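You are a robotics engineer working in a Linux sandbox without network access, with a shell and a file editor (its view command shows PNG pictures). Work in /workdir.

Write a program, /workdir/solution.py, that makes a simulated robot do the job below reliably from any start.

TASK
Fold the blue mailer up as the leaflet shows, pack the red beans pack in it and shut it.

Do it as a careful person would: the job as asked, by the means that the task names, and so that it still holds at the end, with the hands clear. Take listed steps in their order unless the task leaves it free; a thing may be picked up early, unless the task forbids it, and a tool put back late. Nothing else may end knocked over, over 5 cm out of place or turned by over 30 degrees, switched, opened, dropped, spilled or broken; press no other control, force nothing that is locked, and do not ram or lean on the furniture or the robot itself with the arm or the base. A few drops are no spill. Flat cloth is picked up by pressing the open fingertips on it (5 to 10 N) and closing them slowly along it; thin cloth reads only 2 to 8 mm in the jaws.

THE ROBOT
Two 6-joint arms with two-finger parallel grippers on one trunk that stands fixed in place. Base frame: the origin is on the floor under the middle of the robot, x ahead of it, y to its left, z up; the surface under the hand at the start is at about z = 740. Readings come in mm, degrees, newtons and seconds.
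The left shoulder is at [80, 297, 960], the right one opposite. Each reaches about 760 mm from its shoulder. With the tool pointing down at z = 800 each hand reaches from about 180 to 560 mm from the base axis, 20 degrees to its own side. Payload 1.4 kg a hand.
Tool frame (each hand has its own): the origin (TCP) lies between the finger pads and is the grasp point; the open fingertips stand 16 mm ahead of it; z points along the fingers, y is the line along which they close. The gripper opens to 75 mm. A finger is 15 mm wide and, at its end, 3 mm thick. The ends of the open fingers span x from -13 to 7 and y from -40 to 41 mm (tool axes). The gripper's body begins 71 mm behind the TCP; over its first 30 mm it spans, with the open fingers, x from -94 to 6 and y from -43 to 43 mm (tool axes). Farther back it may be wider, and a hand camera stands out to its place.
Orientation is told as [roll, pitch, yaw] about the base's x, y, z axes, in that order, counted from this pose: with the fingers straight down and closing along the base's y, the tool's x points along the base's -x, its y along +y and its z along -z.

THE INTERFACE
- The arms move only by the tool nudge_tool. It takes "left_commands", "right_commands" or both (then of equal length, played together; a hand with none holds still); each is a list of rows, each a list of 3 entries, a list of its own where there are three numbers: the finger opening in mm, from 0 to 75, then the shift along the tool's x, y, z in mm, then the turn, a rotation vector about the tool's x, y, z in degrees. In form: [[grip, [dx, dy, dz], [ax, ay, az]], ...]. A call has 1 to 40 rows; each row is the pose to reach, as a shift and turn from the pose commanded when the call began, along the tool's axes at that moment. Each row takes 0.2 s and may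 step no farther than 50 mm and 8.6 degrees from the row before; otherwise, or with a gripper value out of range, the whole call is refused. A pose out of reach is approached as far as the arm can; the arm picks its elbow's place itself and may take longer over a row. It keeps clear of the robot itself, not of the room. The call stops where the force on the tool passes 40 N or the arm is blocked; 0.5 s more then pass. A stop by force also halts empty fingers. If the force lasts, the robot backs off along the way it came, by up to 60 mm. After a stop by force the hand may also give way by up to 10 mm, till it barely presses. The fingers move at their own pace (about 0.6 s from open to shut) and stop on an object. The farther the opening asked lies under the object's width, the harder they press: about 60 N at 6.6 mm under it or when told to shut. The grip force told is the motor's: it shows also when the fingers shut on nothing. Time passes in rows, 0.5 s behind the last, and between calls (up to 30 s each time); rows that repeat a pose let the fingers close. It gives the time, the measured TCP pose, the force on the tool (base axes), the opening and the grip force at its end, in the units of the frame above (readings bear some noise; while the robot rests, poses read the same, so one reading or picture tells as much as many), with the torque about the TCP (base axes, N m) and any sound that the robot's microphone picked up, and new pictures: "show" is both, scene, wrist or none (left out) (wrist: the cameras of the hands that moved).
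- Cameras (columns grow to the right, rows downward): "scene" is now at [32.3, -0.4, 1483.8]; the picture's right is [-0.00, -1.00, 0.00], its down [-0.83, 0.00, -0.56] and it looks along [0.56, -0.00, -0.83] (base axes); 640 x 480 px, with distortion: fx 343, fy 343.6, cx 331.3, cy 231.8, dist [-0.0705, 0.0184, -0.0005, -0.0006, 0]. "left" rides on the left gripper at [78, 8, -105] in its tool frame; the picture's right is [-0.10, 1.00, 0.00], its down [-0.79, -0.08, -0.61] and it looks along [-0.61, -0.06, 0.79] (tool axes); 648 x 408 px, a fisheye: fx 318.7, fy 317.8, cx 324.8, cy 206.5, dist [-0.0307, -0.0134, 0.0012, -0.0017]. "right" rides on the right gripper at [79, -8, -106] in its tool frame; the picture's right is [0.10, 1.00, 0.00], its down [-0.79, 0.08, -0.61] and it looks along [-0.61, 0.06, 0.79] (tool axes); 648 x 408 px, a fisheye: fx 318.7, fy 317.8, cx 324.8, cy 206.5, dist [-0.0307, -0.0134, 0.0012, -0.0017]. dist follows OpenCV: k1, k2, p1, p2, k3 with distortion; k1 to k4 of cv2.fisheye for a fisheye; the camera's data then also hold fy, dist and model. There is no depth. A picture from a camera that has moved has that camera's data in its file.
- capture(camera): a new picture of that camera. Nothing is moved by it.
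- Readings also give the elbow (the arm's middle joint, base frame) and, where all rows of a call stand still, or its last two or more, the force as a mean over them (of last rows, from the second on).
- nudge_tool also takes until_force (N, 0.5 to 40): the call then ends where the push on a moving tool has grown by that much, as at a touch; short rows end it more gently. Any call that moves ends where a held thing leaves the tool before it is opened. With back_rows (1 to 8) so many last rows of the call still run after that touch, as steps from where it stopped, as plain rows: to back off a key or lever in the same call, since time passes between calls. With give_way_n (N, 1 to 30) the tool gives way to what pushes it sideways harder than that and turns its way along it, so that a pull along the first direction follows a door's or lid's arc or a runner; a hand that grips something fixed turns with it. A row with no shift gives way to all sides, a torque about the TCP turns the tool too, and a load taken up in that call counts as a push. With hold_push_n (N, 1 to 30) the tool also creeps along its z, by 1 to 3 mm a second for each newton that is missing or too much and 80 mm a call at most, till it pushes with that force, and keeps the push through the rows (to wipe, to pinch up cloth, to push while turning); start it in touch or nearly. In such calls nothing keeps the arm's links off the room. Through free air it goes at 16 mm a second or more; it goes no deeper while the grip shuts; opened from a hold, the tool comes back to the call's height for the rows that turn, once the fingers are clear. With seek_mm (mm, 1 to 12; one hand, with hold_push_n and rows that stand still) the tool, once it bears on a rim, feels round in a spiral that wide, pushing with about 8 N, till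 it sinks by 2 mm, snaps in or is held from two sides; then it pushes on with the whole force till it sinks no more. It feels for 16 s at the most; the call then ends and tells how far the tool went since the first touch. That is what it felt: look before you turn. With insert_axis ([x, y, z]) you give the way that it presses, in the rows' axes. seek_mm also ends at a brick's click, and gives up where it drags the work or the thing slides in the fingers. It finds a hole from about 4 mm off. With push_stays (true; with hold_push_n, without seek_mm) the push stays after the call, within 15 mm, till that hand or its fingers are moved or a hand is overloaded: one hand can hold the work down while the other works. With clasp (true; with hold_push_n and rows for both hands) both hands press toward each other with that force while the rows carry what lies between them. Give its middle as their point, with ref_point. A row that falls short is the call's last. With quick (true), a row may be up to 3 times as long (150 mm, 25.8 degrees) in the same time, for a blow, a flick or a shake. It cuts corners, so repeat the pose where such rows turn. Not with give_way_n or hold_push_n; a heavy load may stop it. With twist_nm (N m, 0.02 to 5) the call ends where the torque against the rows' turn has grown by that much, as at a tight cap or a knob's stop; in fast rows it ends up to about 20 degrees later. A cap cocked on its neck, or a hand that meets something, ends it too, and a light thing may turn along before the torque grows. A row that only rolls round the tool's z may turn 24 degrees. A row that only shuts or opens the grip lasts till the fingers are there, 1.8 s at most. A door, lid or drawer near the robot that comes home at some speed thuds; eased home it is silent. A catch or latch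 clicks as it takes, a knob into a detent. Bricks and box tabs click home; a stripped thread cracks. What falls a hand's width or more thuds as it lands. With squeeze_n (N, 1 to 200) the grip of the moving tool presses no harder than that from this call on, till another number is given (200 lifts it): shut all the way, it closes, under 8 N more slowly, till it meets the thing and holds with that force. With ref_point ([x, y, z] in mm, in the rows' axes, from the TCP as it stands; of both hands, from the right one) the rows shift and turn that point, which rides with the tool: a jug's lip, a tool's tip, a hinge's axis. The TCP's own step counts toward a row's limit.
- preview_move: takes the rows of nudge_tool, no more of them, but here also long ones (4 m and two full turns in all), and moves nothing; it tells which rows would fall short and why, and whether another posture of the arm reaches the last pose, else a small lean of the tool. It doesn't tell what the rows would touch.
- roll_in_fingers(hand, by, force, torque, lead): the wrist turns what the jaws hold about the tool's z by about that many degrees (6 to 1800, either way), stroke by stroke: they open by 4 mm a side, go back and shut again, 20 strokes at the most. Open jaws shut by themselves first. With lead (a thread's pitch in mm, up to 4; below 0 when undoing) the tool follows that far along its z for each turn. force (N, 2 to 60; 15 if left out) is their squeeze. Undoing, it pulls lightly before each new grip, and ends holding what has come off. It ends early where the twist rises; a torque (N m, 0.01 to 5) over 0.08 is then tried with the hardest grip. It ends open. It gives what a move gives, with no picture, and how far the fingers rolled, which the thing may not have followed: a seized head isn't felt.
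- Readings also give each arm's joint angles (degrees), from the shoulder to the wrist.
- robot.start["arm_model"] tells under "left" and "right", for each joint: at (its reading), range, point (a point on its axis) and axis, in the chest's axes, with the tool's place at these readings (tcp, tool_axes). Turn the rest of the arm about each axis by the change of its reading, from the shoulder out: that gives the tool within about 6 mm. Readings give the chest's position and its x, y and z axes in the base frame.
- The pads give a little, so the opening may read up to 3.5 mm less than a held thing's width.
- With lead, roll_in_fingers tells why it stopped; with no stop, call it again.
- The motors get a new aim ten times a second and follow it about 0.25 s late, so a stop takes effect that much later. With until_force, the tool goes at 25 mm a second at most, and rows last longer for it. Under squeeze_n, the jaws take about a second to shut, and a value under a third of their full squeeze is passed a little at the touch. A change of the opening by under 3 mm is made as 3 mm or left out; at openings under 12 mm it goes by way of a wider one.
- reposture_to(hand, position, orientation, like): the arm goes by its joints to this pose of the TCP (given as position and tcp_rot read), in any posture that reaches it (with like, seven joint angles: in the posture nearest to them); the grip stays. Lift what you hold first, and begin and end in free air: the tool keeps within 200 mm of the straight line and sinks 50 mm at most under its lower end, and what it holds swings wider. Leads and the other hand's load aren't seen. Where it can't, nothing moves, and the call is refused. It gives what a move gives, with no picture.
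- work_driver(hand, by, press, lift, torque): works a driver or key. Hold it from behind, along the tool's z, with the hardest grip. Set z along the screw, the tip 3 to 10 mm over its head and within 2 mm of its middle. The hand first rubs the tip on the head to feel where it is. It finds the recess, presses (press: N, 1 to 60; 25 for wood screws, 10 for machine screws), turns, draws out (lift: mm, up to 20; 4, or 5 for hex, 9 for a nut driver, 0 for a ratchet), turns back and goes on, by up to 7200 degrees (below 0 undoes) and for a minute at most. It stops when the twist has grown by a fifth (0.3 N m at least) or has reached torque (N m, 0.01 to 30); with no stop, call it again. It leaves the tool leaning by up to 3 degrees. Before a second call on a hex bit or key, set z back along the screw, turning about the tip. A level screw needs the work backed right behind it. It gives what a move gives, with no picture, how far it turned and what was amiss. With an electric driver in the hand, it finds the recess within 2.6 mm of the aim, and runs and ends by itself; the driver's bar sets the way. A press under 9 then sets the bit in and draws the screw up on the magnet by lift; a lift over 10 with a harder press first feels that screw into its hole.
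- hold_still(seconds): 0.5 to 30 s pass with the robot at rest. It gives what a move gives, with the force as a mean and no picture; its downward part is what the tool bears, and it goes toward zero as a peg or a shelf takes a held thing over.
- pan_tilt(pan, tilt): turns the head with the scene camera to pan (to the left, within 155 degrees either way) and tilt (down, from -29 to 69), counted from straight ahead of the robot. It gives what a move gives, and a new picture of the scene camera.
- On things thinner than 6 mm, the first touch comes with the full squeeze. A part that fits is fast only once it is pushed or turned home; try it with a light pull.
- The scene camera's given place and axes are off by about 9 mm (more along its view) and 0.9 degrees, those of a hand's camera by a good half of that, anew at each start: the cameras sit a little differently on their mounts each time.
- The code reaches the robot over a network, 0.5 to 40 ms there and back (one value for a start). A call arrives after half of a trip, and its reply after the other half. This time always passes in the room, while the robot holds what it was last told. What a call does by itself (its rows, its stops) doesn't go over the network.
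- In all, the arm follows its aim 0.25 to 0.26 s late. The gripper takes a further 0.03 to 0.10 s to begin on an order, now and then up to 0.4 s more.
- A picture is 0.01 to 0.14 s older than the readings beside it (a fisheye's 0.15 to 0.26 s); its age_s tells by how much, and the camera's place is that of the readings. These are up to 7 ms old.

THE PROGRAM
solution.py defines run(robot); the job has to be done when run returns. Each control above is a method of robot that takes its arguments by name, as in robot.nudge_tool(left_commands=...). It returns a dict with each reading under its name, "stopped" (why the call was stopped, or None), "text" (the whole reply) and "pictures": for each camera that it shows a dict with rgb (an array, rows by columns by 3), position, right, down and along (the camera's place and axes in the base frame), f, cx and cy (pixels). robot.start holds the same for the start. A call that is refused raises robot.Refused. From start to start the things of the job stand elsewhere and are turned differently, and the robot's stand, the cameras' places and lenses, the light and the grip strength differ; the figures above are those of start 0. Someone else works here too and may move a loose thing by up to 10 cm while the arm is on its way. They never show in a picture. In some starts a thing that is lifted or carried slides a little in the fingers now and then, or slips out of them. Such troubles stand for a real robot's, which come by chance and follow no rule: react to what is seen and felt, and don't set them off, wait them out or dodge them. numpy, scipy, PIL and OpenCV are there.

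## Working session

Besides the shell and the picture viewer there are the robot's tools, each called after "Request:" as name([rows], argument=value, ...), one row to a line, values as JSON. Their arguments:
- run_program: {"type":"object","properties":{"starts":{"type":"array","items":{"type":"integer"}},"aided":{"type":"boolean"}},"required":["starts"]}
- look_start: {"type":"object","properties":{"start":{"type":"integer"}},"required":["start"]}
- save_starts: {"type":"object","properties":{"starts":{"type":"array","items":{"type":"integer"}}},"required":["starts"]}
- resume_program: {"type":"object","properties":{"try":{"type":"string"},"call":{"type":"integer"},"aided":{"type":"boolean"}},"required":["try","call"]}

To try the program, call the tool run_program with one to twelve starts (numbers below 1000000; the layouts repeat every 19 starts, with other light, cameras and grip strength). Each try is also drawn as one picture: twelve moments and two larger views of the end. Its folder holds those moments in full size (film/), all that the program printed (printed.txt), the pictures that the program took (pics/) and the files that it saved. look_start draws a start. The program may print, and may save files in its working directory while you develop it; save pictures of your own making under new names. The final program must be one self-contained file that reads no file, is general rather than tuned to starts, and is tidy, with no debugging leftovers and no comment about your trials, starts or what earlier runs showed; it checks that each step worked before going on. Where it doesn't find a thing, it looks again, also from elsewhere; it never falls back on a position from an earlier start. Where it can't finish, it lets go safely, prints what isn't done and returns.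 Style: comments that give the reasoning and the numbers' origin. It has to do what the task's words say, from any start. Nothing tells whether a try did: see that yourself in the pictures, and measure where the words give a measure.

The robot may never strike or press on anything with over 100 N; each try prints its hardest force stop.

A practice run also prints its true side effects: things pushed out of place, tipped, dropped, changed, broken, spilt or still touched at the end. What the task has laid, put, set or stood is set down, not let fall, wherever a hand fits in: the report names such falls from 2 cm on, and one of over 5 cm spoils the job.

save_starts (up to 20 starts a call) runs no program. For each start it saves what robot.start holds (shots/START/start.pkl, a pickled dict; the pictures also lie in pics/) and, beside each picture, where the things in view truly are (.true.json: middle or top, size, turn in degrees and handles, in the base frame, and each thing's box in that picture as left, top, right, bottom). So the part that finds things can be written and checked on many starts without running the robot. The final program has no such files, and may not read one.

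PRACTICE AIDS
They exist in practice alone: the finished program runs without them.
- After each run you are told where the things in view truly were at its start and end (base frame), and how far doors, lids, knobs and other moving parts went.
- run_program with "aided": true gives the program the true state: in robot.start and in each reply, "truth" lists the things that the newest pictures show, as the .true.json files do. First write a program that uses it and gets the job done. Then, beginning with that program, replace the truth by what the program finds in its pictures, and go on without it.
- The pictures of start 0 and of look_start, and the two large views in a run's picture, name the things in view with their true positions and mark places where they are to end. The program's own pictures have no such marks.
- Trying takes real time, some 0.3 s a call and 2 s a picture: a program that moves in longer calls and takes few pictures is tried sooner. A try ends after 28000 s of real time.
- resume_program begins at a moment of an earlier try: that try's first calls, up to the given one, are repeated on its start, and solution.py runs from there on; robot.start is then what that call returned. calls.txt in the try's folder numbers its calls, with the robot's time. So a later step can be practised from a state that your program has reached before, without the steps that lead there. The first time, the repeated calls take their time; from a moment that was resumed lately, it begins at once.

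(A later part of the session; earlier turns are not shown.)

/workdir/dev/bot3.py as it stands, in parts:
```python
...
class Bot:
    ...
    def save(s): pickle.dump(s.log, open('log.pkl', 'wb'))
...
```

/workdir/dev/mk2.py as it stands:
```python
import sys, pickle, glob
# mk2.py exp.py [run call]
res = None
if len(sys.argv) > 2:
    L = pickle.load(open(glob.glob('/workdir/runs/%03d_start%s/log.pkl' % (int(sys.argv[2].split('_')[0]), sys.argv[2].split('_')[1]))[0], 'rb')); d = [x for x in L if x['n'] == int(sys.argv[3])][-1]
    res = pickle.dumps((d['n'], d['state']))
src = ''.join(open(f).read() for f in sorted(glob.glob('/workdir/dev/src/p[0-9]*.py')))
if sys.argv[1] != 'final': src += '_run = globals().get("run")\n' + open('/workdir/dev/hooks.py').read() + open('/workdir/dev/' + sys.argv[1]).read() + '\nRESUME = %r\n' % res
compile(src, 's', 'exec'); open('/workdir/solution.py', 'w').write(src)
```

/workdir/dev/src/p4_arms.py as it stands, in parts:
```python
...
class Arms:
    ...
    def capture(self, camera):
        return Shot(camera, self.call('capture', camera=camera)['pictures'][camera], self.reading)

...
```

View /workdir/runs/091_start234/film.png

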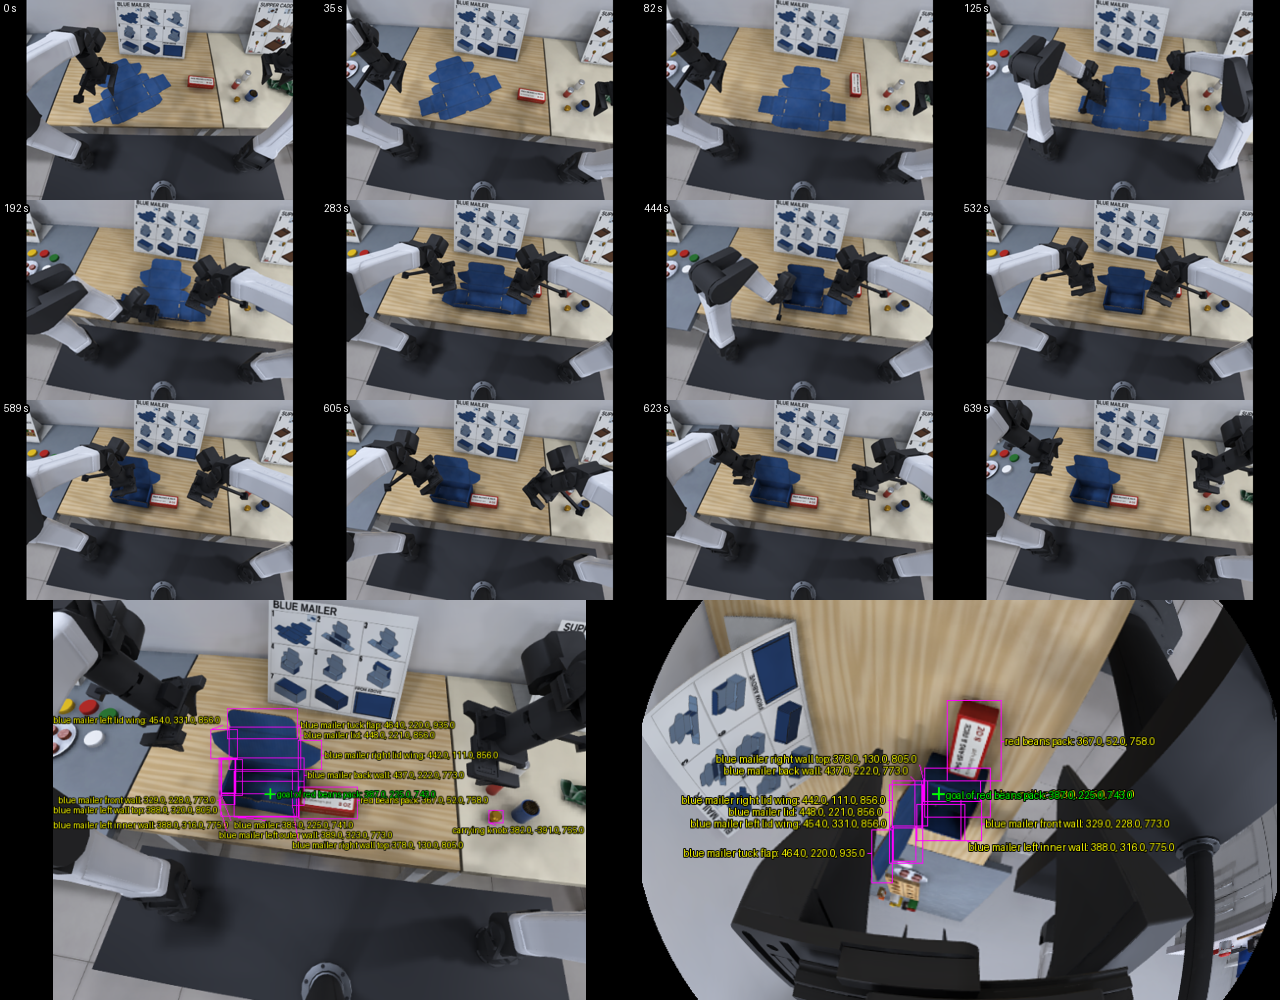

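```bash
cd /workdir/runs/091_start234 && tail -36 calls.txt | tr '\n' ';'; echo; ls pics | grep png | tail -48 | tr '\n' ' '
```

```text
191 540.6 s nudge_tool;192 543.7 s nudge_tool;193 545.6 s nudge_tool;194 548.4 s nudge_tool;195 549.7 s nudge_tool;196 551.0 s nudge_tool;197 552.3 s nudge_tool;198 558.7 s nudge_tool;199 561.2 s capture;200 563.9 s nudge_tool;201 563.9 s capture;202 567.1 s nudge_tool;203 568.4 s nudge_tool;204 569.3 s nudge_tool;205 572.4 s nudge_tool;206 577.5 s nudge_tool;207 580.3 s nudge_tool;208 582.2 s nudge_tool;209 583.5 s nudge_tool;210 584.8 s nudge_tool;211 588.5 s nudge_tool;212 591.3 s nudge_tool;213 595.8 s nudge_tool;214 600.5 s nudge_tool;215 604.9 s nudge_tool;216 609.7 s nudge_tool;217 611.1 s nudge_tool;218 612.4 s nudge_tool;219 614.7 s nudge_tool;220 617.7 s nudge_tool;221 622.8 s nudge_tool;222 627.4 s nudge_tool;223 631.9 s nudge_tool;224 636.8 s nudge_tool;225 638.2 s nudge_tool;226 639.5 s nudge_tool;
195_left.png 195_right.png 195_scene.png 221_left.png 221_right.png 221_scene.png 231_left.png 231_right.png 231_scene.png 232_scene.png 234_scene.png 235_right.png 244_left.png 244_right.png 244_scene.png 245_left.png 245_right.png 245_scene.png 246_left.png 246_right.png 246_scene.png 247_left.png 247_right.png 247_scene.png 248_left.png 248_right.png 248_scene.png 249_left.png 249_right.png 249_scene.png 252_left.png 252_right.png 252_scene.png 253_left.png 253_right.png 253_scene.png 254_left.png 254_right.png 254_scene.png 255_left.png 255_right.png 255_scene.png 256_left.png 256_right.png 256_scene.png 257_left.png 257_right.png 257_scene.png 
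```

```bash
cd /workdir/dev && echo "LAST = 'put the pack in'" > xl.py && python3 mk2.py xl.py && echo built
```

```text
built
```

```bash
cd /workdir && ls runs | tail -3 && tail -4 solution.py && cat dev/xl.py
```

```text
091_start241
091_start242
091_start243
def let_go(job): say('MISHAP', sys.exc_info()[1]); _let_go(job)
LAST = 'put the pack in'

RESUME = None
LAST = 'put the pack in'
```

Request:
run_program(starts=[234,242], aided=true)

```text
start 234: the program ran to its end; ended at 582 s after 212 calls; force stops 0; side effects: none; picture: runs/092_start234/film.png
truly, at the start (base frame, mm): blue mailer middle [401.0, 187.0, 741.0], turned -60.0 degrees; red beans pack middle [488.0, -203.0, 758.0], turned -96.0 degrees; blue mailer inside top [404.0, 189.0, 743.0], turned -60.0 degrees; toothpick cup middle [402.0, -471.0, 774.0], turned -90.0 degrees; carrying knob middle [382.0, -391.0, 755.0], turned -90.0 degrees; blue mailer left front ear middle [269.0, 248.0, 741.0], turned to -0.0 degrees (shut 90.0, open 0.0); cayenne shaker middle [472.0, -401.0, 774.0], turned -90.0 degrees; blue mailer left outer wall middle [336.0, 300.0, 741.0], turned to -0.0 degrees (shut 90.0, open 0.0); blue mailer left wall top middle [319.0, 330.0, 741.0], turned to 0.0 degrees (shut 90.0, open 0.0); blue mailer front wall middle [327.0, 145.0, 741.0], turned to 0.0 degrees (shut 90.0, open 0.0); blue mailer left inner wall middle [301.0, 360.0, 741.0], turned to 0.0 degrees (shut 90.0, open 0.0); salt shaker middle [532.0, -471.0, 774.0], turned -90.0 degrees; blue mailer left back ear middle [414.0, 332.0, 741.0], turned to 0.0 degrees (shut 90.0, open 0.0); blue mailer back wall middle [475.0, 230.0, 741.0], turned to -0.0 degrees (shut 90.0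, open 0.0); blue mailer right front ear middle [387.0, 42.0, 741.0], turned to -0.0 degrees (shut 90.0, open 0.0); blue mailer left lid wing middle [493.0, 367.0, 741.0], turned to 0.0 degrees (shut 90.0, open 0.0)
truly, at the end (base frame, mm): blue mailer middle [366.0, 51.0, 741.0], turned -91.0 degrees; red beans pack middle [363.0, 54.0, 761.0], turned -91.0 degrees; blue mailer inside top [370.0, 51.0, 743.0], turned -91.0 degrees; blue mailer right lid wing middle [430.0, -61.0, 856.0], turned to 0.3 degrees (shut 90.0, open 0.0); blue mailer left lid wing middle [435.0, 159.0, 856.0], turned to 0.0 degrees (shut 90.0, open 0.0); blue mailer right wall top middle [364.0, -44.0, 805.0], turned to 79.1 degrees (shut 90.0, open 0.0); blue mailer left wall top middle [369.0, 146.0, 805.0], turned to 79.4 degrees (shut 90.0, open 0.0); blue mailer tuck flap middle [451.0, 49.0, 934.0], turned to -0.8 degrees (shut 90.0, open 0.0); blue mailer right outer wall middle [364.0, -48.0, 773.0], turned to 89.7 degrees (shut 90.0, open 0.0); blue mailer left outer wall middle [369.0, 149.0, 773.0], turned to 89.6 degrees (shut 90.0, open 0.0); blue mailer right inner wall middle [364.0, -41.0, 775.0], turned to 100.2 degrees (shut 90.0, open 0.0); blue mailer left inner wall middle [368.0, 142.0, 775.0], turned to 99.8 degrees (shut 90.0, open 0.0); blue mailer lid middle [433.0, 49.0, 856.0], turned to -11.8 degrees (shut 90.0, open 0.0); blue mailer front wall middle [312.0, 52.0, 773.0], turned to 89.4 degrees (shut 90.0, open 0.0); blue mailer back wall middle [421.0, 50.0, 773.0], turned to 89.2 degrees (shut 90.0, open 0.0); carrying knob middle [382.0, -391.0, 755.0], turned -90.0 degrees
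truly, parts that move: blue mailer left front ear turns from 90 (shut) to 0 (open) degrees: -0 at the start, -14.2 to 153.2 on the way, 89.5 at the end; blue mailer left outer wall turns from 90 (shut) to 0 (open) degrees: -0 at the start, -0.1 to 90.5 on the way, 89.6 at the end; blue mailer left wall top turns from 90 (shut) to 0 (open) degrees: 0 at the start, 0 to 80.7 on the way, 79.4 at the end; blue mailer front wall turns from 90 (shut) to 0 (open) degrees: 0 at the start, 0 to 143.2 on the way, 89.4 at the end; blue mailer left inner wall turns from 90 (shut) to 0 (open) degrees: 0 at the start, 0 to 154.2 on the way, 99.8 at the end; blue mailer left back ear turns from 90 (shut) to 0 (open) degrees: 0 at the start, -31.3 to 159 on the way, 89.5 at the end; blue mailer back wall turns from 90 (shut) to 0 (open) degrees: -0 at the start, -0 to 149.1 on the way, 89.2 at the end; blue mailer right front ear turns from 90 (shut) to 0 (open) degrees: -0 at the start, -14.2 to 145.9 on the way, 89.5 at the end
Stopped because end of test. Not done: packing the beans, shutting the mailer
real 745

start 242: the program ran to its end; ended at 593 s after 214 calls; force stops 0; side effects: none; picture: runs/092_start242/film.png
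truly, at the start (base frame, mm): blue mailer middle [374.0, 299.0, 741.0], turned -60.0 degrees; red beans pack middle [482.0, -130.0, 758.0], turned 19.0 degrees; blue mailer inside top [378.0, 301.0, 743.0], turned -60.0 degrees; toothpick cup middle [352.0, -371.0, 774.0], turned -90.0 degrees; carrying knob middle [332.0, -291.0, 755.0], turned -90.0 degrees; blue mailer back wall middle [448.0, 342.0, 741.0], turned to -0.0 degrees (shut 90.0, open 0.0); blue mailer left outer wall middle [309.0, 412.0, 741.0], turned to -0.0 degrees (shut 90.0, open 0.0); cayenne shaker middle [422.0, -301.0, 774.0], turned -90.0 degrees; blue mailer left back ear middle [388.0, 444.0, 741.0], turned to 0.0 degrees (shut 90.0, open 0.0); blue mailer front wall middle [300.0, 257.0, 741.0], turned to 0.0 degrees (shut 90.0, open 0.0); blue mailer left front ear middle [242.0, 360.0, 741.0], turned to -0.0 degrees (shut 90.0, open 0.0); blue mailer left wall top middle [292.0, 442.0, 741.0], turned to 0.0 degrees (shut 90.0, open 0.0); salt shaker middle [482.0, -371.0, 774.0], turned -90.0 degrees; blue mailer left inner wall middle [275.0, 472.0, 741.0], turned to 0.0 degrees (shut 90.0, open 0.0); blue mailer lid middle [521.0, 384.0, 741.0], turned to -0.0 degrees (shut 90.0, open 0.0); blue mailer left lid wing middle [466.0, 479.0, 741.0], turned to 0.0 degrees (shut 90.0, open 0.0)
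truly, at the end (base frame, mm): blue mailer middle [369.0, 59.0, 741.0], turned -90.0 degrees; red beans pack middle [366.0, 57.0, 761.0], turned 90.0 degrees; blue mailer inside top [373.0, 59.0, 743.0], turned -90.0 degrees; blue mailer right lid wing middle [435.0, -51.0, 856.0], turned to 0.1 degrees (shut 90.0, open 0.0); blue mailer left lid wing middle [437.0, 169.0, 856.0], turned to 0.1 degrees (shut 90.0, open 0.0); blue mailer right wall top middle [369.0, -36.0, 805.0], turned to 78.9 degrees (shut 90.0, open 0.0); blue mailer left wall top middle [370.0, 155.0, 805.0], turned to 78.4 degrees (shut 90.0, open 0.0); blue mailer tuck flap middle [454.0, 59.0, 934.0], turned to 0.5 degrees (shut 90.0, open 0.0); blue mailer right outer wall middle [369.0, -39.0, 773.0], turned to 89.7 degrees (shut 90.0, open 0.0); blue mailer left outer wall middle [370.0, 158.0, 773.0], turned to 89.7 degrees (shut 90.0, open 0.0); blue mailer right inner wall middle [369.0, -32.0, 775.0], turned to 100.3 degrees (shut 90.0, open 0.0); blue mailer left inner wall middle [370.0, 151.0, 775.0], turned to 100.8 degrees (shut 90.0, open 0.0); blue mailer lid middle [436.0, 59.0, 856.0], turned to -12.1 degrees (shut 90.0, open 0.0); carrying knob middle [332.0, -291.0, 755.0], turned -90.0 degrees; cayenne shaker middle [422.0, -301.0, 774.0], turned -90.0 degrees; blue mailer front wall middle [315.0, 60.0, 773.0], turned to 89.4 degrees (shut 90.0, open 0.0)
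truly, parts that move: blue mailer back wall turns from 90 (shut) to 0 (open) degrees: -0 at the start, -0 to 149.4 on the way, 89.2 at the end; blue mailer left outer wall turns from 90 (shut) to 0 (open) degrees: -0 at the start, -0 to 90.4 on the way, 89.7 at the end; blue mailer left back ear turns from 90 (shut) to 0 (open) degrees: 0 at the start, -32.3 to 160.7 on the way, 89.5 at the end; blue mailer front wall turns from 90 (shut) to 0 (open) degrees: 0 at the start, 0 to 143.7 on the way, 89.4 at the end; blue mailer left front ear turns from 90 (shut) to 0 (open) degrees: -0 at the start, -15.4 to 151.1 on the way, 89.5 at the end; blue mailer left wall top turns from 90 (shut) to 0 (open) degrees: 0 at the start, 0 to 80.2 on the way, 78.4 at the end; blue mailer left inner wall turns from 90 (shut) to 0 (open) degrees: 0 at the start, 0 to 154.2 on the way, 100.8 at the end; blue mailer lid turns from 90 (shut) to 0 (open) degrees: -0 at the start, -28.9 to 12.4 on the way, -12.1 at the end
Stopped because end of test. Not done: packing the beans, shutting the mailer
real 774
```

```bash
cd /workdir/dev && for s in 234 242; do sed -n '/== put the pack in/,$p' ../runs/092_start$s/trace.txt | sed 's/:[0-9]*<[a-z_]*//' | cut -c1-150; grep "MISHAP" ../runs/092_start$s/trace.txt; done; echo; for r in 085 086; do for d in ../runs/${r}_start*; do sed -n '/== put the pack in/,/== fold the left wing/p' $d/trace.txt | grep "load_pack" | grep -v "take_pack\|see_pack\|jaws" | sed -n 2p | sed 's/^[0-9]* [0-9]* load_pack:[0-9]*//' | cut -c1-110; done; done
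```

```text
== put the pack in
197 548 pack_inside:1193 capt  |  
198 553 see_pack  l(-106 365 208) e(1 -1 -2) F(-5 -3 -3) g75.0 r(-90 473 208) e(-0 -1 -2) F(-4 -2 -2) g75.0 |  
199 553 see_pack capt  |  
200 556 take_pack  r(142 271 86) e(-3 1 -0) F(-5 1 -0) g75.0 |  
201 558 take_pack  r(140 270 25) e(-1 -0 -1) F(1 0 1) g75.0 |  
202 558 take_pack  r(140 271 15) e(-1 0 -1) F(1 -0 1) g75.0 |  
203 562 jaws  r(138 271 12) e(-3 0 -4) F(1 0 2) g55.4 | P(506 -223 758)-180 t0  
204 567 load_pack:1177  r(-32 205 26) e(1 -0 -1) F(-1 1 -2) g55.4 | P(332 -147 771)-92 t1  
205 570 load_pack:1177  r(-10 -1 101) e(-2 -1 0) F(-4 5 -3) g55.4 | P(358 56 843)-91 t0  
206 572 load_pack:1177  r(-5 2 17) e(-2 2 -2) F(-3 1 2) g55.2 | P(363 54 761)-91 t0  
207 573 jaws  r(-4 2 15) e(-1 2 -3) F(-1 1 3) g63.1 |  
208 574 load_pack:1188  r(-8 0 98) e(2 0 -3) F(-1 1 -2) g63.1 |  
209 578 withdraw  l(-30 191 153) e(-2 1 -2) F(-1 -1 1) g75.0 r(-21 190 155) e(0 -1 -0) F(2 -2 0) g75.0 |  
LOOK [368.9  50.6  -1.1] off [ 2.5 -1.2 -0.4] doubt 0.04 rfe=83(true 90)
210 578 pack_inside:1193 capt  |  
MISHAP end of test
211 581 let_go  l(-48 208 251) e(2 -0 -0) F(-1 -0 -3) g75.0 |  
212 582 let_go  r(-41 206 252) e(-0 -0 1) F(-2 1 -3) g75.0 |  
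MISHAP end of test
== put the pack in
199 558 pack_inside:1193 capt  |  
200 564 see_pack  l(-106 364 209) e(-1 -1 -1) F(-4 -2 -2) g75.0 r(-100 475 208) e(-1 -0 -2) F(-5 -3 -2) g75.0 |  
201 564 see_pack capt  |  
202 567 take_pack  r(137 279 86) e(-2 2 -0) F(-6 2 -1) g75.0 |  
203 569 take_pack  r(141 275 25) e(1 0 -1) F(-3 1 1) g75.0 |  
204 570 take_pack  r(140 275 15) e(0 0 -1) F(1 0 1) g75.0 |  
205 573 jaws  r(140 275 13) e(-0 0 -3) F(0 1 2) g55.0 | P(507 -219 758)-1 t0  
206 578 load_pack:1177  r(-31 204 26) e(2 -1 -0) F(-1 1 -2) g55.0 | P(338 -145 770)89 t0  
207 580 load_pack:1177  r(-8 2 102) e(-0 2 2) F(-5 5 -4) g55.0 | P(363 57 839)90 t1  
208 582 load_pack:1177  r(-4 2 23) e(-1 2 4) F(1 -1 4) g55.1 | M(369 59 741)0 t0 P(366 57 761)90 t0  
209 584 jaws  r(-6 5 14) e(-3 5 -4) F(0 1 2) g63.0 |  
210 585 load_pack:1188  r(-9 2 97) e(1 2 -4) F(0 1 -0) g63.1 |  
211 589 withdraw  l(-27 191 154) e(-1 1 -1) F(-1 0 1) g75.0 r(-24 191 156) e(-0 0 1) F(3 -2 0) g75.0 |  
LOOK [372.5  53.2  -0.5] off [ 2.7 -0.3 -0.5] doubt 0.05 rfe=84(true 90)
212 589 pack_inside:1193 capt  |  
MISHAP end of test
213 591 let_go  l(-48 207 253) e(-0 -1 2) F(-2 -1 -2) g75.0 |  
214 593 let_go  r(-43 207 252) e(1 0 0) F(-0 -1 -1) g75.0 |  
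MISHAP end of test

  r(-9 -0 103) e(-1 -0 2) F(-5 6 -4) g55.5 | P(365 57 845)89 t1  
  r(-9 1 105) e(-1 1 5) F(-5 7 -3) g55.5 | P(365 57 851)90 t1  
  r(-6 0 104) e(2 0 3) F(-3 4 -3) g55.4 | P(371 55 837)-90 t1  
  r(-8 -0 101) e(0 -0 -0) F(-6 8 -3) g55.4 | P(363 54 843)-91 t0  
  r(-8 1 102) e(-0 1 1) F(-5 6 -3) g55.5 | P(367 55 847)88 t1  
  l(-111 365 209) e(-0 0 -1) F(-2 -1 -1) g74.7 r(-32 207 30) e(1 2 3) F(2 -1 -1) g0.6 | P(429 -209 758)-11 t0 
  l(-107 364 210) e(-1 1 -0) F(-2 -3 -2) g75.1 r(-30 204 30) e(3 -1 3) F(1 -1 -0) g0.0 |  
  r(-9 -2 102) e(-1 -2 1) F(4 -4 -2) g55.4 | P(362 54 842)-91 t0  
  r(-8 -1 101) e(0 -1 0) F(-5 7 -3) g55.3 | P(368 55 841)-90 t1  
  r(-6 4 104) e(2 4 4) F(-3 6 -4) g55.4 | P(364 52 846)88 t0  
  r(-9 2 103) e(-1 2 2) F(-6 7 -3) g55.4 | P(364 60 847)90 t0  
  r(-7 -1 103) e(1 -1 2) F(1 -1 -1) g55.4 | P(363 55 841)-91 t0  
  r(-9 1 103) e(-1 1 2) F(-4 5 -4) g55.6 | P(358 57 845)-92 t0  
  r(-11 -1 102) e(-3 -1 1) F(-6 8 -3) g55.4 | P(370 56 839)90 t1  
  r(-8 -0 102) e(0 -0 1) F(-4 6 -4) g55.6 | P(362 56 843)-91 t1  
  r(-8 -2 105) e(-0 -2 4) F(-4 7 -3) g55.5 | P(362 57 845)90 t1  
  r(-10 1 102) e(-2 1 2) F(-5 5 -3) g55.5 | P(361 56 846)-90 t0  
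  r(-9 1 103) e(-1 1 2) F(-6 7 -4) g55.6 | P(366 50 844)-91 t1  
  r(-9 1 103) e(-1 1 3) F(-4 6 -4) g55.5 | P(361 61 843)-91 t1  
  r(-8 -0 102) e(0 -0 1) F(-6 9 -3) g55.8 | P(362 54 844)-90 t0  
  r(-9 0 102) e(-1 0 1) F(-6 7 -3) g55.4 | P(363 49 845)-90 t1  
  r(-9 -1 103) e(-1 -1 2) F(-6 8 -4) g55.6 | P(365 56 846)91 t0  
```

```bash
cd /workdir && cat > solution.py <<'E'
def run(robot):
    r = robot.start
    print({k: r[k] for k in ('clock', 'right_position', 'right_tcp_rot', 'right_opening', 'right_ft_force', 'right_finger_force')})
    for camera in ('scene', 'right'):
        r = robot.capture(camera=camera)
        print([(t['name'], t['centre'], t['yaw'], t['tilt']) for t in r['truth'] if t['name'] in ('blue mailer', 'red beans pack')])
E
```

```text
(no output)
```

Request:
resume_program(try="091_start234", call=207, aided=true)

```text
start 234: the program ran to its end; ended at 580 s after 2 calls; force stops 0; side effects: kit beans is still touched; picture: runs/093_start234/film.png
truly, at the start (base frame, mm): blue mailer middle [401.0, 187.0, 741.0], turned -60.0 degrees; red beans pack middle [488.0, -203.0, 758.0], turned -96.0 degrees; blue mailer inside top [404.0, 189.0, 743.0], turned -60.0 degrees; toothpick cup middle [402.0, -471.0, 774.0], turned -90.0 degrees; carrying knob middle [382.0, -391.0, 755.0], turned -90.0 degrees; blue mailer left front ear middle [269.0, 248.0, 741.0], turned to -0.0 degrees (shut 90.0, open 0.0); cayenne shaker middle [472.0, -401.0, 774.0], turned -90.0 degrees; blue mailer left outer wall middle [336.0, 300.0, 741.0], turned to -0.0 degrees (shut 90.0, open 0.0); blue mailer left wall top middle [319.0, 330.0, 741.0], turned to 0.0 degrees (shut 90.0, open 0.0); blue mailer front wall middle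 [327.0, 145.0, 741.0], turned to 0.0 degrees (shut 90.0, open 0.0); blue mailer left inner wall middle [301.0, 360.0, 741.0], turned to 0.0 degrees (shut 90.0, open 0.0); salt shaker middle [532.0, -471.0, 774.0], turned -90.0 degrees; blue mailer left back ear middle [414.0, 332.0, 741.0], turned to 0.0 degrees (shut 90.0, open 0.0); blue mailer back wall middle [475.0, 230.0, 741.0], turned to -0.0 degrees (shut 90.0, open 0.0); blue mailer right front ear middle [387.0, 42.0, 741.0], turned to -0.0 degrees (shut 90.0, open 0.0); blue mailer left lid wing middle [493.0, 367.0, 741.0], turned to 0.0 degrees (shut 90.0, open 0.0)
truly, at the end (base frame, mm): blue mailer middle [380.0, 199.0, 741.0], turned -93.0 degrees; red beans pack middle [362.0, 40.0, 821.0], turned -91.0 degrees; blue mailer inside top [384.0, 199.0, 743.0], turned -93.0 degrees; blue mailer right wall top middle [375.0, 104.0, 805.0], turned to 78.6 degrees (shut 90.0, open 0.0); blue mailer right lid wing middle [439.0, 85.0, 856.0], turned to 0.2 degrees (shut 90.0, open 0.0); blue mailer right outer wall middle [375.0, 100.0, 773.0], turned to 89.7 degrees (shut 90.0, open 0.0); blue mailer right inner wall middle [375.0, 108.0, 775.0], turned to 100.6 degrees (shut 90.0, open 0.0); blue mailer right front ear middle [344.0, 106.0, 772.0], turned to 89.5 degrees (shut 90.0, open 0.0); blue mailer right back ear middle [405.0, 102.0, 772.0], turned to 89.5 degrees (shut 90.0, open 0.0); blue mailer lid middle [445.0, 195.0, 856.0], turned to -11.0 degrees (shut 90.0, open 0.0); blue mailer front wall middle [326.0, 202.0, 773.0], turned to 89.4 degrees (shut 90.0, open 0.0); blue mailer back wall middle [435.0, 196.0, 773.0], turned to 89.6 degrees (shut 90.0, open 0.0); blue mailer tuck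 flap middle [461.0, 194.0, 935.0], turned to -0.3 degrees (shut 90.0, open 0.0); blue mailer left wall top middle [386.0, 294.0, 805.0], turned to 78.8 degrees (shut 90.0, open 0.0); blue mailer left lid wing middle [452.0, 305.0, 856.0], turned to 0.0 degrees (shut 90.0, open 0.0); blue mailer left front ear middle [356.0, 296.0, 772.0], turned to 89.5 degrees (shut 90.0, open 0.0)
truly, parts that move: blue mailer left front ear turns from 90 (shut) to 0 (open) degrees: -0 at the start, -14.5 to 152.4 on the way, 89.5 at the end; blue mailer left outer wall turns from 90 (shut) to 0 (open) degrees: -0 at the start, -0.1 to 90.4 on the way, 89.7 at the end; blue mailer left wall top turns from 90 (shut) to 0 (open) degrees: 0 at the start, 0 to 80.5 on the way, 78.8 at the end; blue mailer front wall turns from 90 (shut) to 0 (open) degrees: 0 at the start, 0 to 143.3 on the way, 89.4 at the end; blue mailer left inner wall turns from 90 (shut) to 0 (open) degrees: 0 at the start, 0 to 154.2 on the way, 100.4 at the end; blue mailer left back ear turns from 90 (shut) to 0 (open) degrees: 0 at the start, -30.9 to 159.2 on the way, 89.5 at the end; blue mailer back wall turns from 90 (shut) to 0 (open) degrees: -0 at the start, -0 to 149 on the way, 89.6 at the end; blue mailer right front ear turns from 90 (shut) to 0 (open) degrees: -0 at the start, -14.9 to 148.2 on the way, 89.5 at the end
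{'clock': 580.3, 'right_position': [365.7, 46.5, 865.3], 'right_tcp_rot': [-0.1, 1.3, 92.8], 'right_opening': 55.4, 'right_ft_force': [-3.6, -6.0, -3.2], 'right_finger_force': 8.8}
[('blue mailer', [380.0, 199.0, 741.0], -93.0, 0), ('red beans pack', [362.0, 40.0, 821.0], -91.0, 55)]
[('blue mailer', [380.0, 199.0, 741.0], -93.0, 0), ('red beans pack', [362.0, 40.0, 821.0], -91.0, 55)]
```

```bash
cd /workdir/dev && cat > two.py <<'E'
import sys
from PIL import Image
ims=[Image.open(f) for f in sys.argv[1:]]
W=sum(i.width for i in ims); o=Image.new('RGB',(W,max(i.height for i in ims))); x=0
for i in ims: o.paste(i,(x,0)); x+=i.width
o.save('/workdir/dev/v.png')
E
ls ../runs/093_start234/pics | tr '\n' ' '; python3 two.py $(ls ../runs/093_start234/pics/*.png | tail -2); tail -3 ../solution.py | cut -c1-80
```

```text
253_scene.json 253_scene.png 254_right.json 254_right.png     for camera in ('scene', 'right'):
        r = robot.capture(camera=camera)
        print([(t['name'], t['centre'], t['yaw'], t['tilt']) for t in r['truth']
```

View /workdir/dev/v.png

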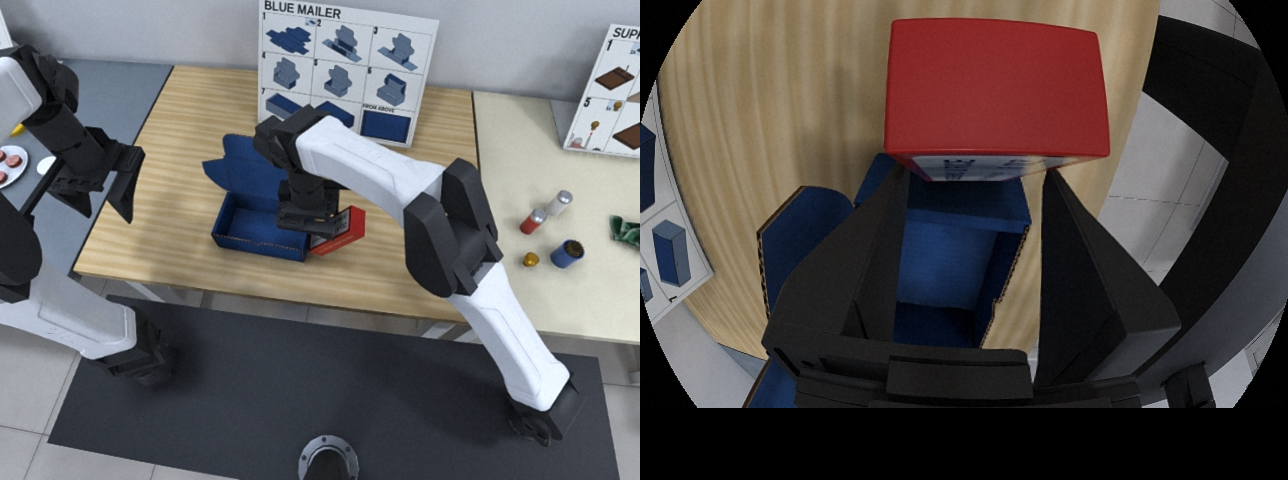

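```bash
cd /workdir/dev && export OMP_NUM_THREADS=1 && python3 mk2.py final && wc -l ../solution.py && cat src/p9_steps.py
```

```text
1966 ../solution.py
# ----------------------------------------------------------------------------------------- the steps and their checks

def look(job, expected=None, hands=HANDS):
    """Take hands off the mailer and find its place and creases anew. expected gives the angles that a step should have
    left. Where the pictures fit no such state, look from elsewhere and take no crease for granted."""
    folds = [{**job.fold, 'floor': 0, **expected}, job.fold] if expected else [job.fold]
    loose, view = list(expected or ()), 0
    job.withdraw(*hands, rest=2, show='both')
    for _ in range(5):
        shots = sorted(job.arms.shots(), key=lambda shot: shot.camera in HANDS)
        views = [(shot, job.calibration.camera(shot)) for shot in shots]
        frame, fold = fit_mailer(views, job.frame, folds, loose)
        if doubt(views, frame, fold) < .3:
            moved, job.frame, job.fold, folds = gap(job.frame, frame), frame, fold, [fold]
            if (moved < (40, 15)).all():  # else the hands weren't where they see it best
                return job.arms.resync() if hands == HANDS else None
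        else:
            loose, view = CREASES, (view + 1) % len(HOMES)
        job.move({hand: job.home(hand, view) for hand in hands}, rest=2, show='both')
    raise Trouble("the mailer isn't seen in any state that it may be in")


def let_go(job):
    """After a mishap: free what the jaws hold and draw the hands back, last the one that holds it down."""
    for hand in sorted(HANDS, key=lambda hand: len(job.way_back[hand])):
        job.arms.arm[hand].contact, width = TIP, job.arms.opening(hand)
        if 1 < width < 70:
            with suppress(Trouble):
                job.arms.jaws(hand, 26 if width < 6 else 60 if width < 45 else 75)  # a hooked flap springs wide
        way_back, job.way_back[hand] = job.way_back[hand], []
        try:
            job.move({hand: way_back or job.lift_off(hand)})
        except Trouble:  # that way is barred; ahead and upward there is room
            pose, opening, _ = job.arms.way(hand)
            job.move({hand: [(T(p=(20, 0, 90)) @ pose, opening, NO_FORCE)]})


@contextmanager
def minding_mishaps(job):
    """After a mishap take the hands off and go on: the look that follows tells what has come of it."""
    try:
        yield
    except Trouble as trouble:
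        print('Mishap:', trouble)
        let_go(job)


def attempt(job, action, expected=None):
    with minding_mishaps(job):
        action()
        return look(job, expected)
    look(job, expected)


# Where the mailer has to stand for the hands to reach: a place, and how far off it may be in x, y and yaw.
FLAT_ZONE, BOX_ZONE, LID_ZONE = (FLAT_PLACE, (11, 20, 7)), (BOX_PLACE, (8, 15, 5)), (lying(372, 55, 0), (22, 25, 10))


def centre(job, place, slack):
    for _ in range(5):
        if (abs(place_of(inv(place) @ job.frame)) < slack).all():
            return
        attempt(job, partial(shift if job.fold['front'] > 45 else slide, job, place))
    raise Trouble("the mailer can't be drawn to where the hands reach it")


def achieve(job, aim, zone, action, expected, short, check=lambda: True):
    """Repeat a step till the pictures show its creases at most short of their expected angles, and the check holds."""
    for tries_left in range(6, -1, -1):
        if all(job.fold[name] > angle - short for name, angle in expected.items()) and check():
            return
        if not tries_left:
            raise Trouble(f'it failed to {aim}')
        centre(job, *zone)
        attempt(job, action, expected)


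def raise_walls(job):
    if job.fold['front'] < 45:
        tilt_floor(job)
        fold_front(job)
        behind_lid(job, 22)  # the lid outweighs the floor, so it needs a prop before the front wall is let go
        release_front(job)
        look(job, {'front': 65, 'back': 22, 'left inner': 40}, ['left'])
        hold_flap(job)
    else:
        hold_flap(job)
        look(job, {'floor': 0, 'back': job.fold['back'] + job.fold['floor']}, ['right'])
        if job.fold['back'] < 80:
            behind_lid(job, job.fold['back'])
    if job.fold['back'] < 80:
        overbend_back(job)
    if job.fold['front'] < 80:
        overbend_front(job)


def right_walls(job, hand, least):
    if job.fold['back'] < least:
        right_back_wall(job, hand)
    if job.fold['front'] < least:
        right_front_wall(job, hand)


def fold_ears(job, hand):
    hold_floor(job, OTHER[hand], 18)
    right_walls(job, hand, 76)
    if job.fold[hand + ' back ear'] < 75:
        fold_back_ear(job, hand)
    if job.fold[hand + ' front ear'] < 75:
        fold_front_ear(job, hand)


def hook_flap(job, hand):
    hold_floor(job, OTHER[hand], 18)
    roll_flap(job, hand, max(job.fold[hand + ' inner'] - 6, 12))
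    right_walls(job, hand, 86)


def square_walls(job, hand):
    hold_floor(job, OTHER[hand], 18)
    right_walls(job, hand, 86)


def close_side(job, hand):
    hold_floor(job, OTHER[hand], 25)
    if hand not in locked_sides(job.fold):
        job.arms.clicks = 0
        right_walls(job, hand, 81)
        stand_flap(job, hand)
    else:  # it is in, but its tabs aren't
        job.move({hand: [astride_side(job, hand, (54, 150), (100, 125), NO_FORCE, 0)]})
    lock_flap(job, hand)


# The steps, in the leaflet's order. The expected angles are those that the creases spring back to.

def lock_side(job, hand):
    achieve(job, f'lock the {hand} side', BOX_ZONE, partial(close_side, job, hand),
            {hand + ' outer': 90, hand + ' top': 79, hand + ' inner': 100}, 6, lambda: job.arms.clicks >= 2)


def fold_up(job):
    prepare(job)
    look(job)
    for hand in ('right', 'left'):
        achieve(job, f'curl the {hand} flap', FLAT_ZONE, partial(curl, job, hand), {hand + ' inner': 11}, 5)
    achieve(job, 'raise the front and back walls', FLAT_ZONE, partial(raise_walls, job),
            {'floor': 0, 'front': 87, 'back': 87}, 9)
    for hand in HANDS:
        achieve(job, f'fold the {hand} ears in', BOX_ZONE, partial(fold_ears, job, hand),
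                {hand + ' back ear': 89, hand + ' front ear': 89}, 16)
    for hand in HANDS:
        achieve(job, f'bend the {hand} flap to a hook', BOX_ZONE, partial(hook_flap, job, hand),
                {hand + ' inner': 98}, 11)
        achieve(job, 'set the walls upright', BOX_ZONE, partial(square_walls, job, hand), {'front': 87, 'back': 87}, 5)
        lock_side(job, hand)
    lock_side(job, 'left')  # in case the work on the other side has sprung it


def pack_beans(job):
    achieve(job, 'bend the lid back', LID_ZONE, partial(open_lid, job), {'lid': -12}, 30, lambda: lid_angle(job) < -4)
    achieve(job, 'put the pack in', LID_ZONE, partial(load_pack, job), {}, 0, partial(pack_inside, job))


def shut(job):
    for hand in HANDS:
        achieve(job, f'fold the {hand} wing', LID_ZONE, partial(fold_wing, job, hand),
                {'lid': -4, hand + ' wing': 92}, 14)
    achieve(job, 'fold the tuck flap', LID_ZONE, partial(fold_tuck, job), {'lid': 0, 'tuck': 52}, 14)
    achieve(job, 'shut the lid', LID_ZONE, partial(shut_lid, job), {'lid': 91, 'tuck': 88}, 30,
            lambda: job.fold['lid'] > 80)
    if len(locked_sides(job.fold)) < 2:
        raise Trouble('a side has sprung open')


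def run(robot):
    job = Job(robot)
    parts = [(fold_up, 'folding the mailer up'), (pack_beans, 'packing the beans'), (shut, 'shutting the mailer')]
    try:
        while parts:
            parts[0][0](job)
            parts.pop(0)
        print('The mailer is folded, packed and shut.')
    except Trouble as trouble:
        print(f'Stopped because {trouble}. Not done:', ', '.join(name for _, name in parts))
        with suppress(Trouble):
            let_go(job)
```

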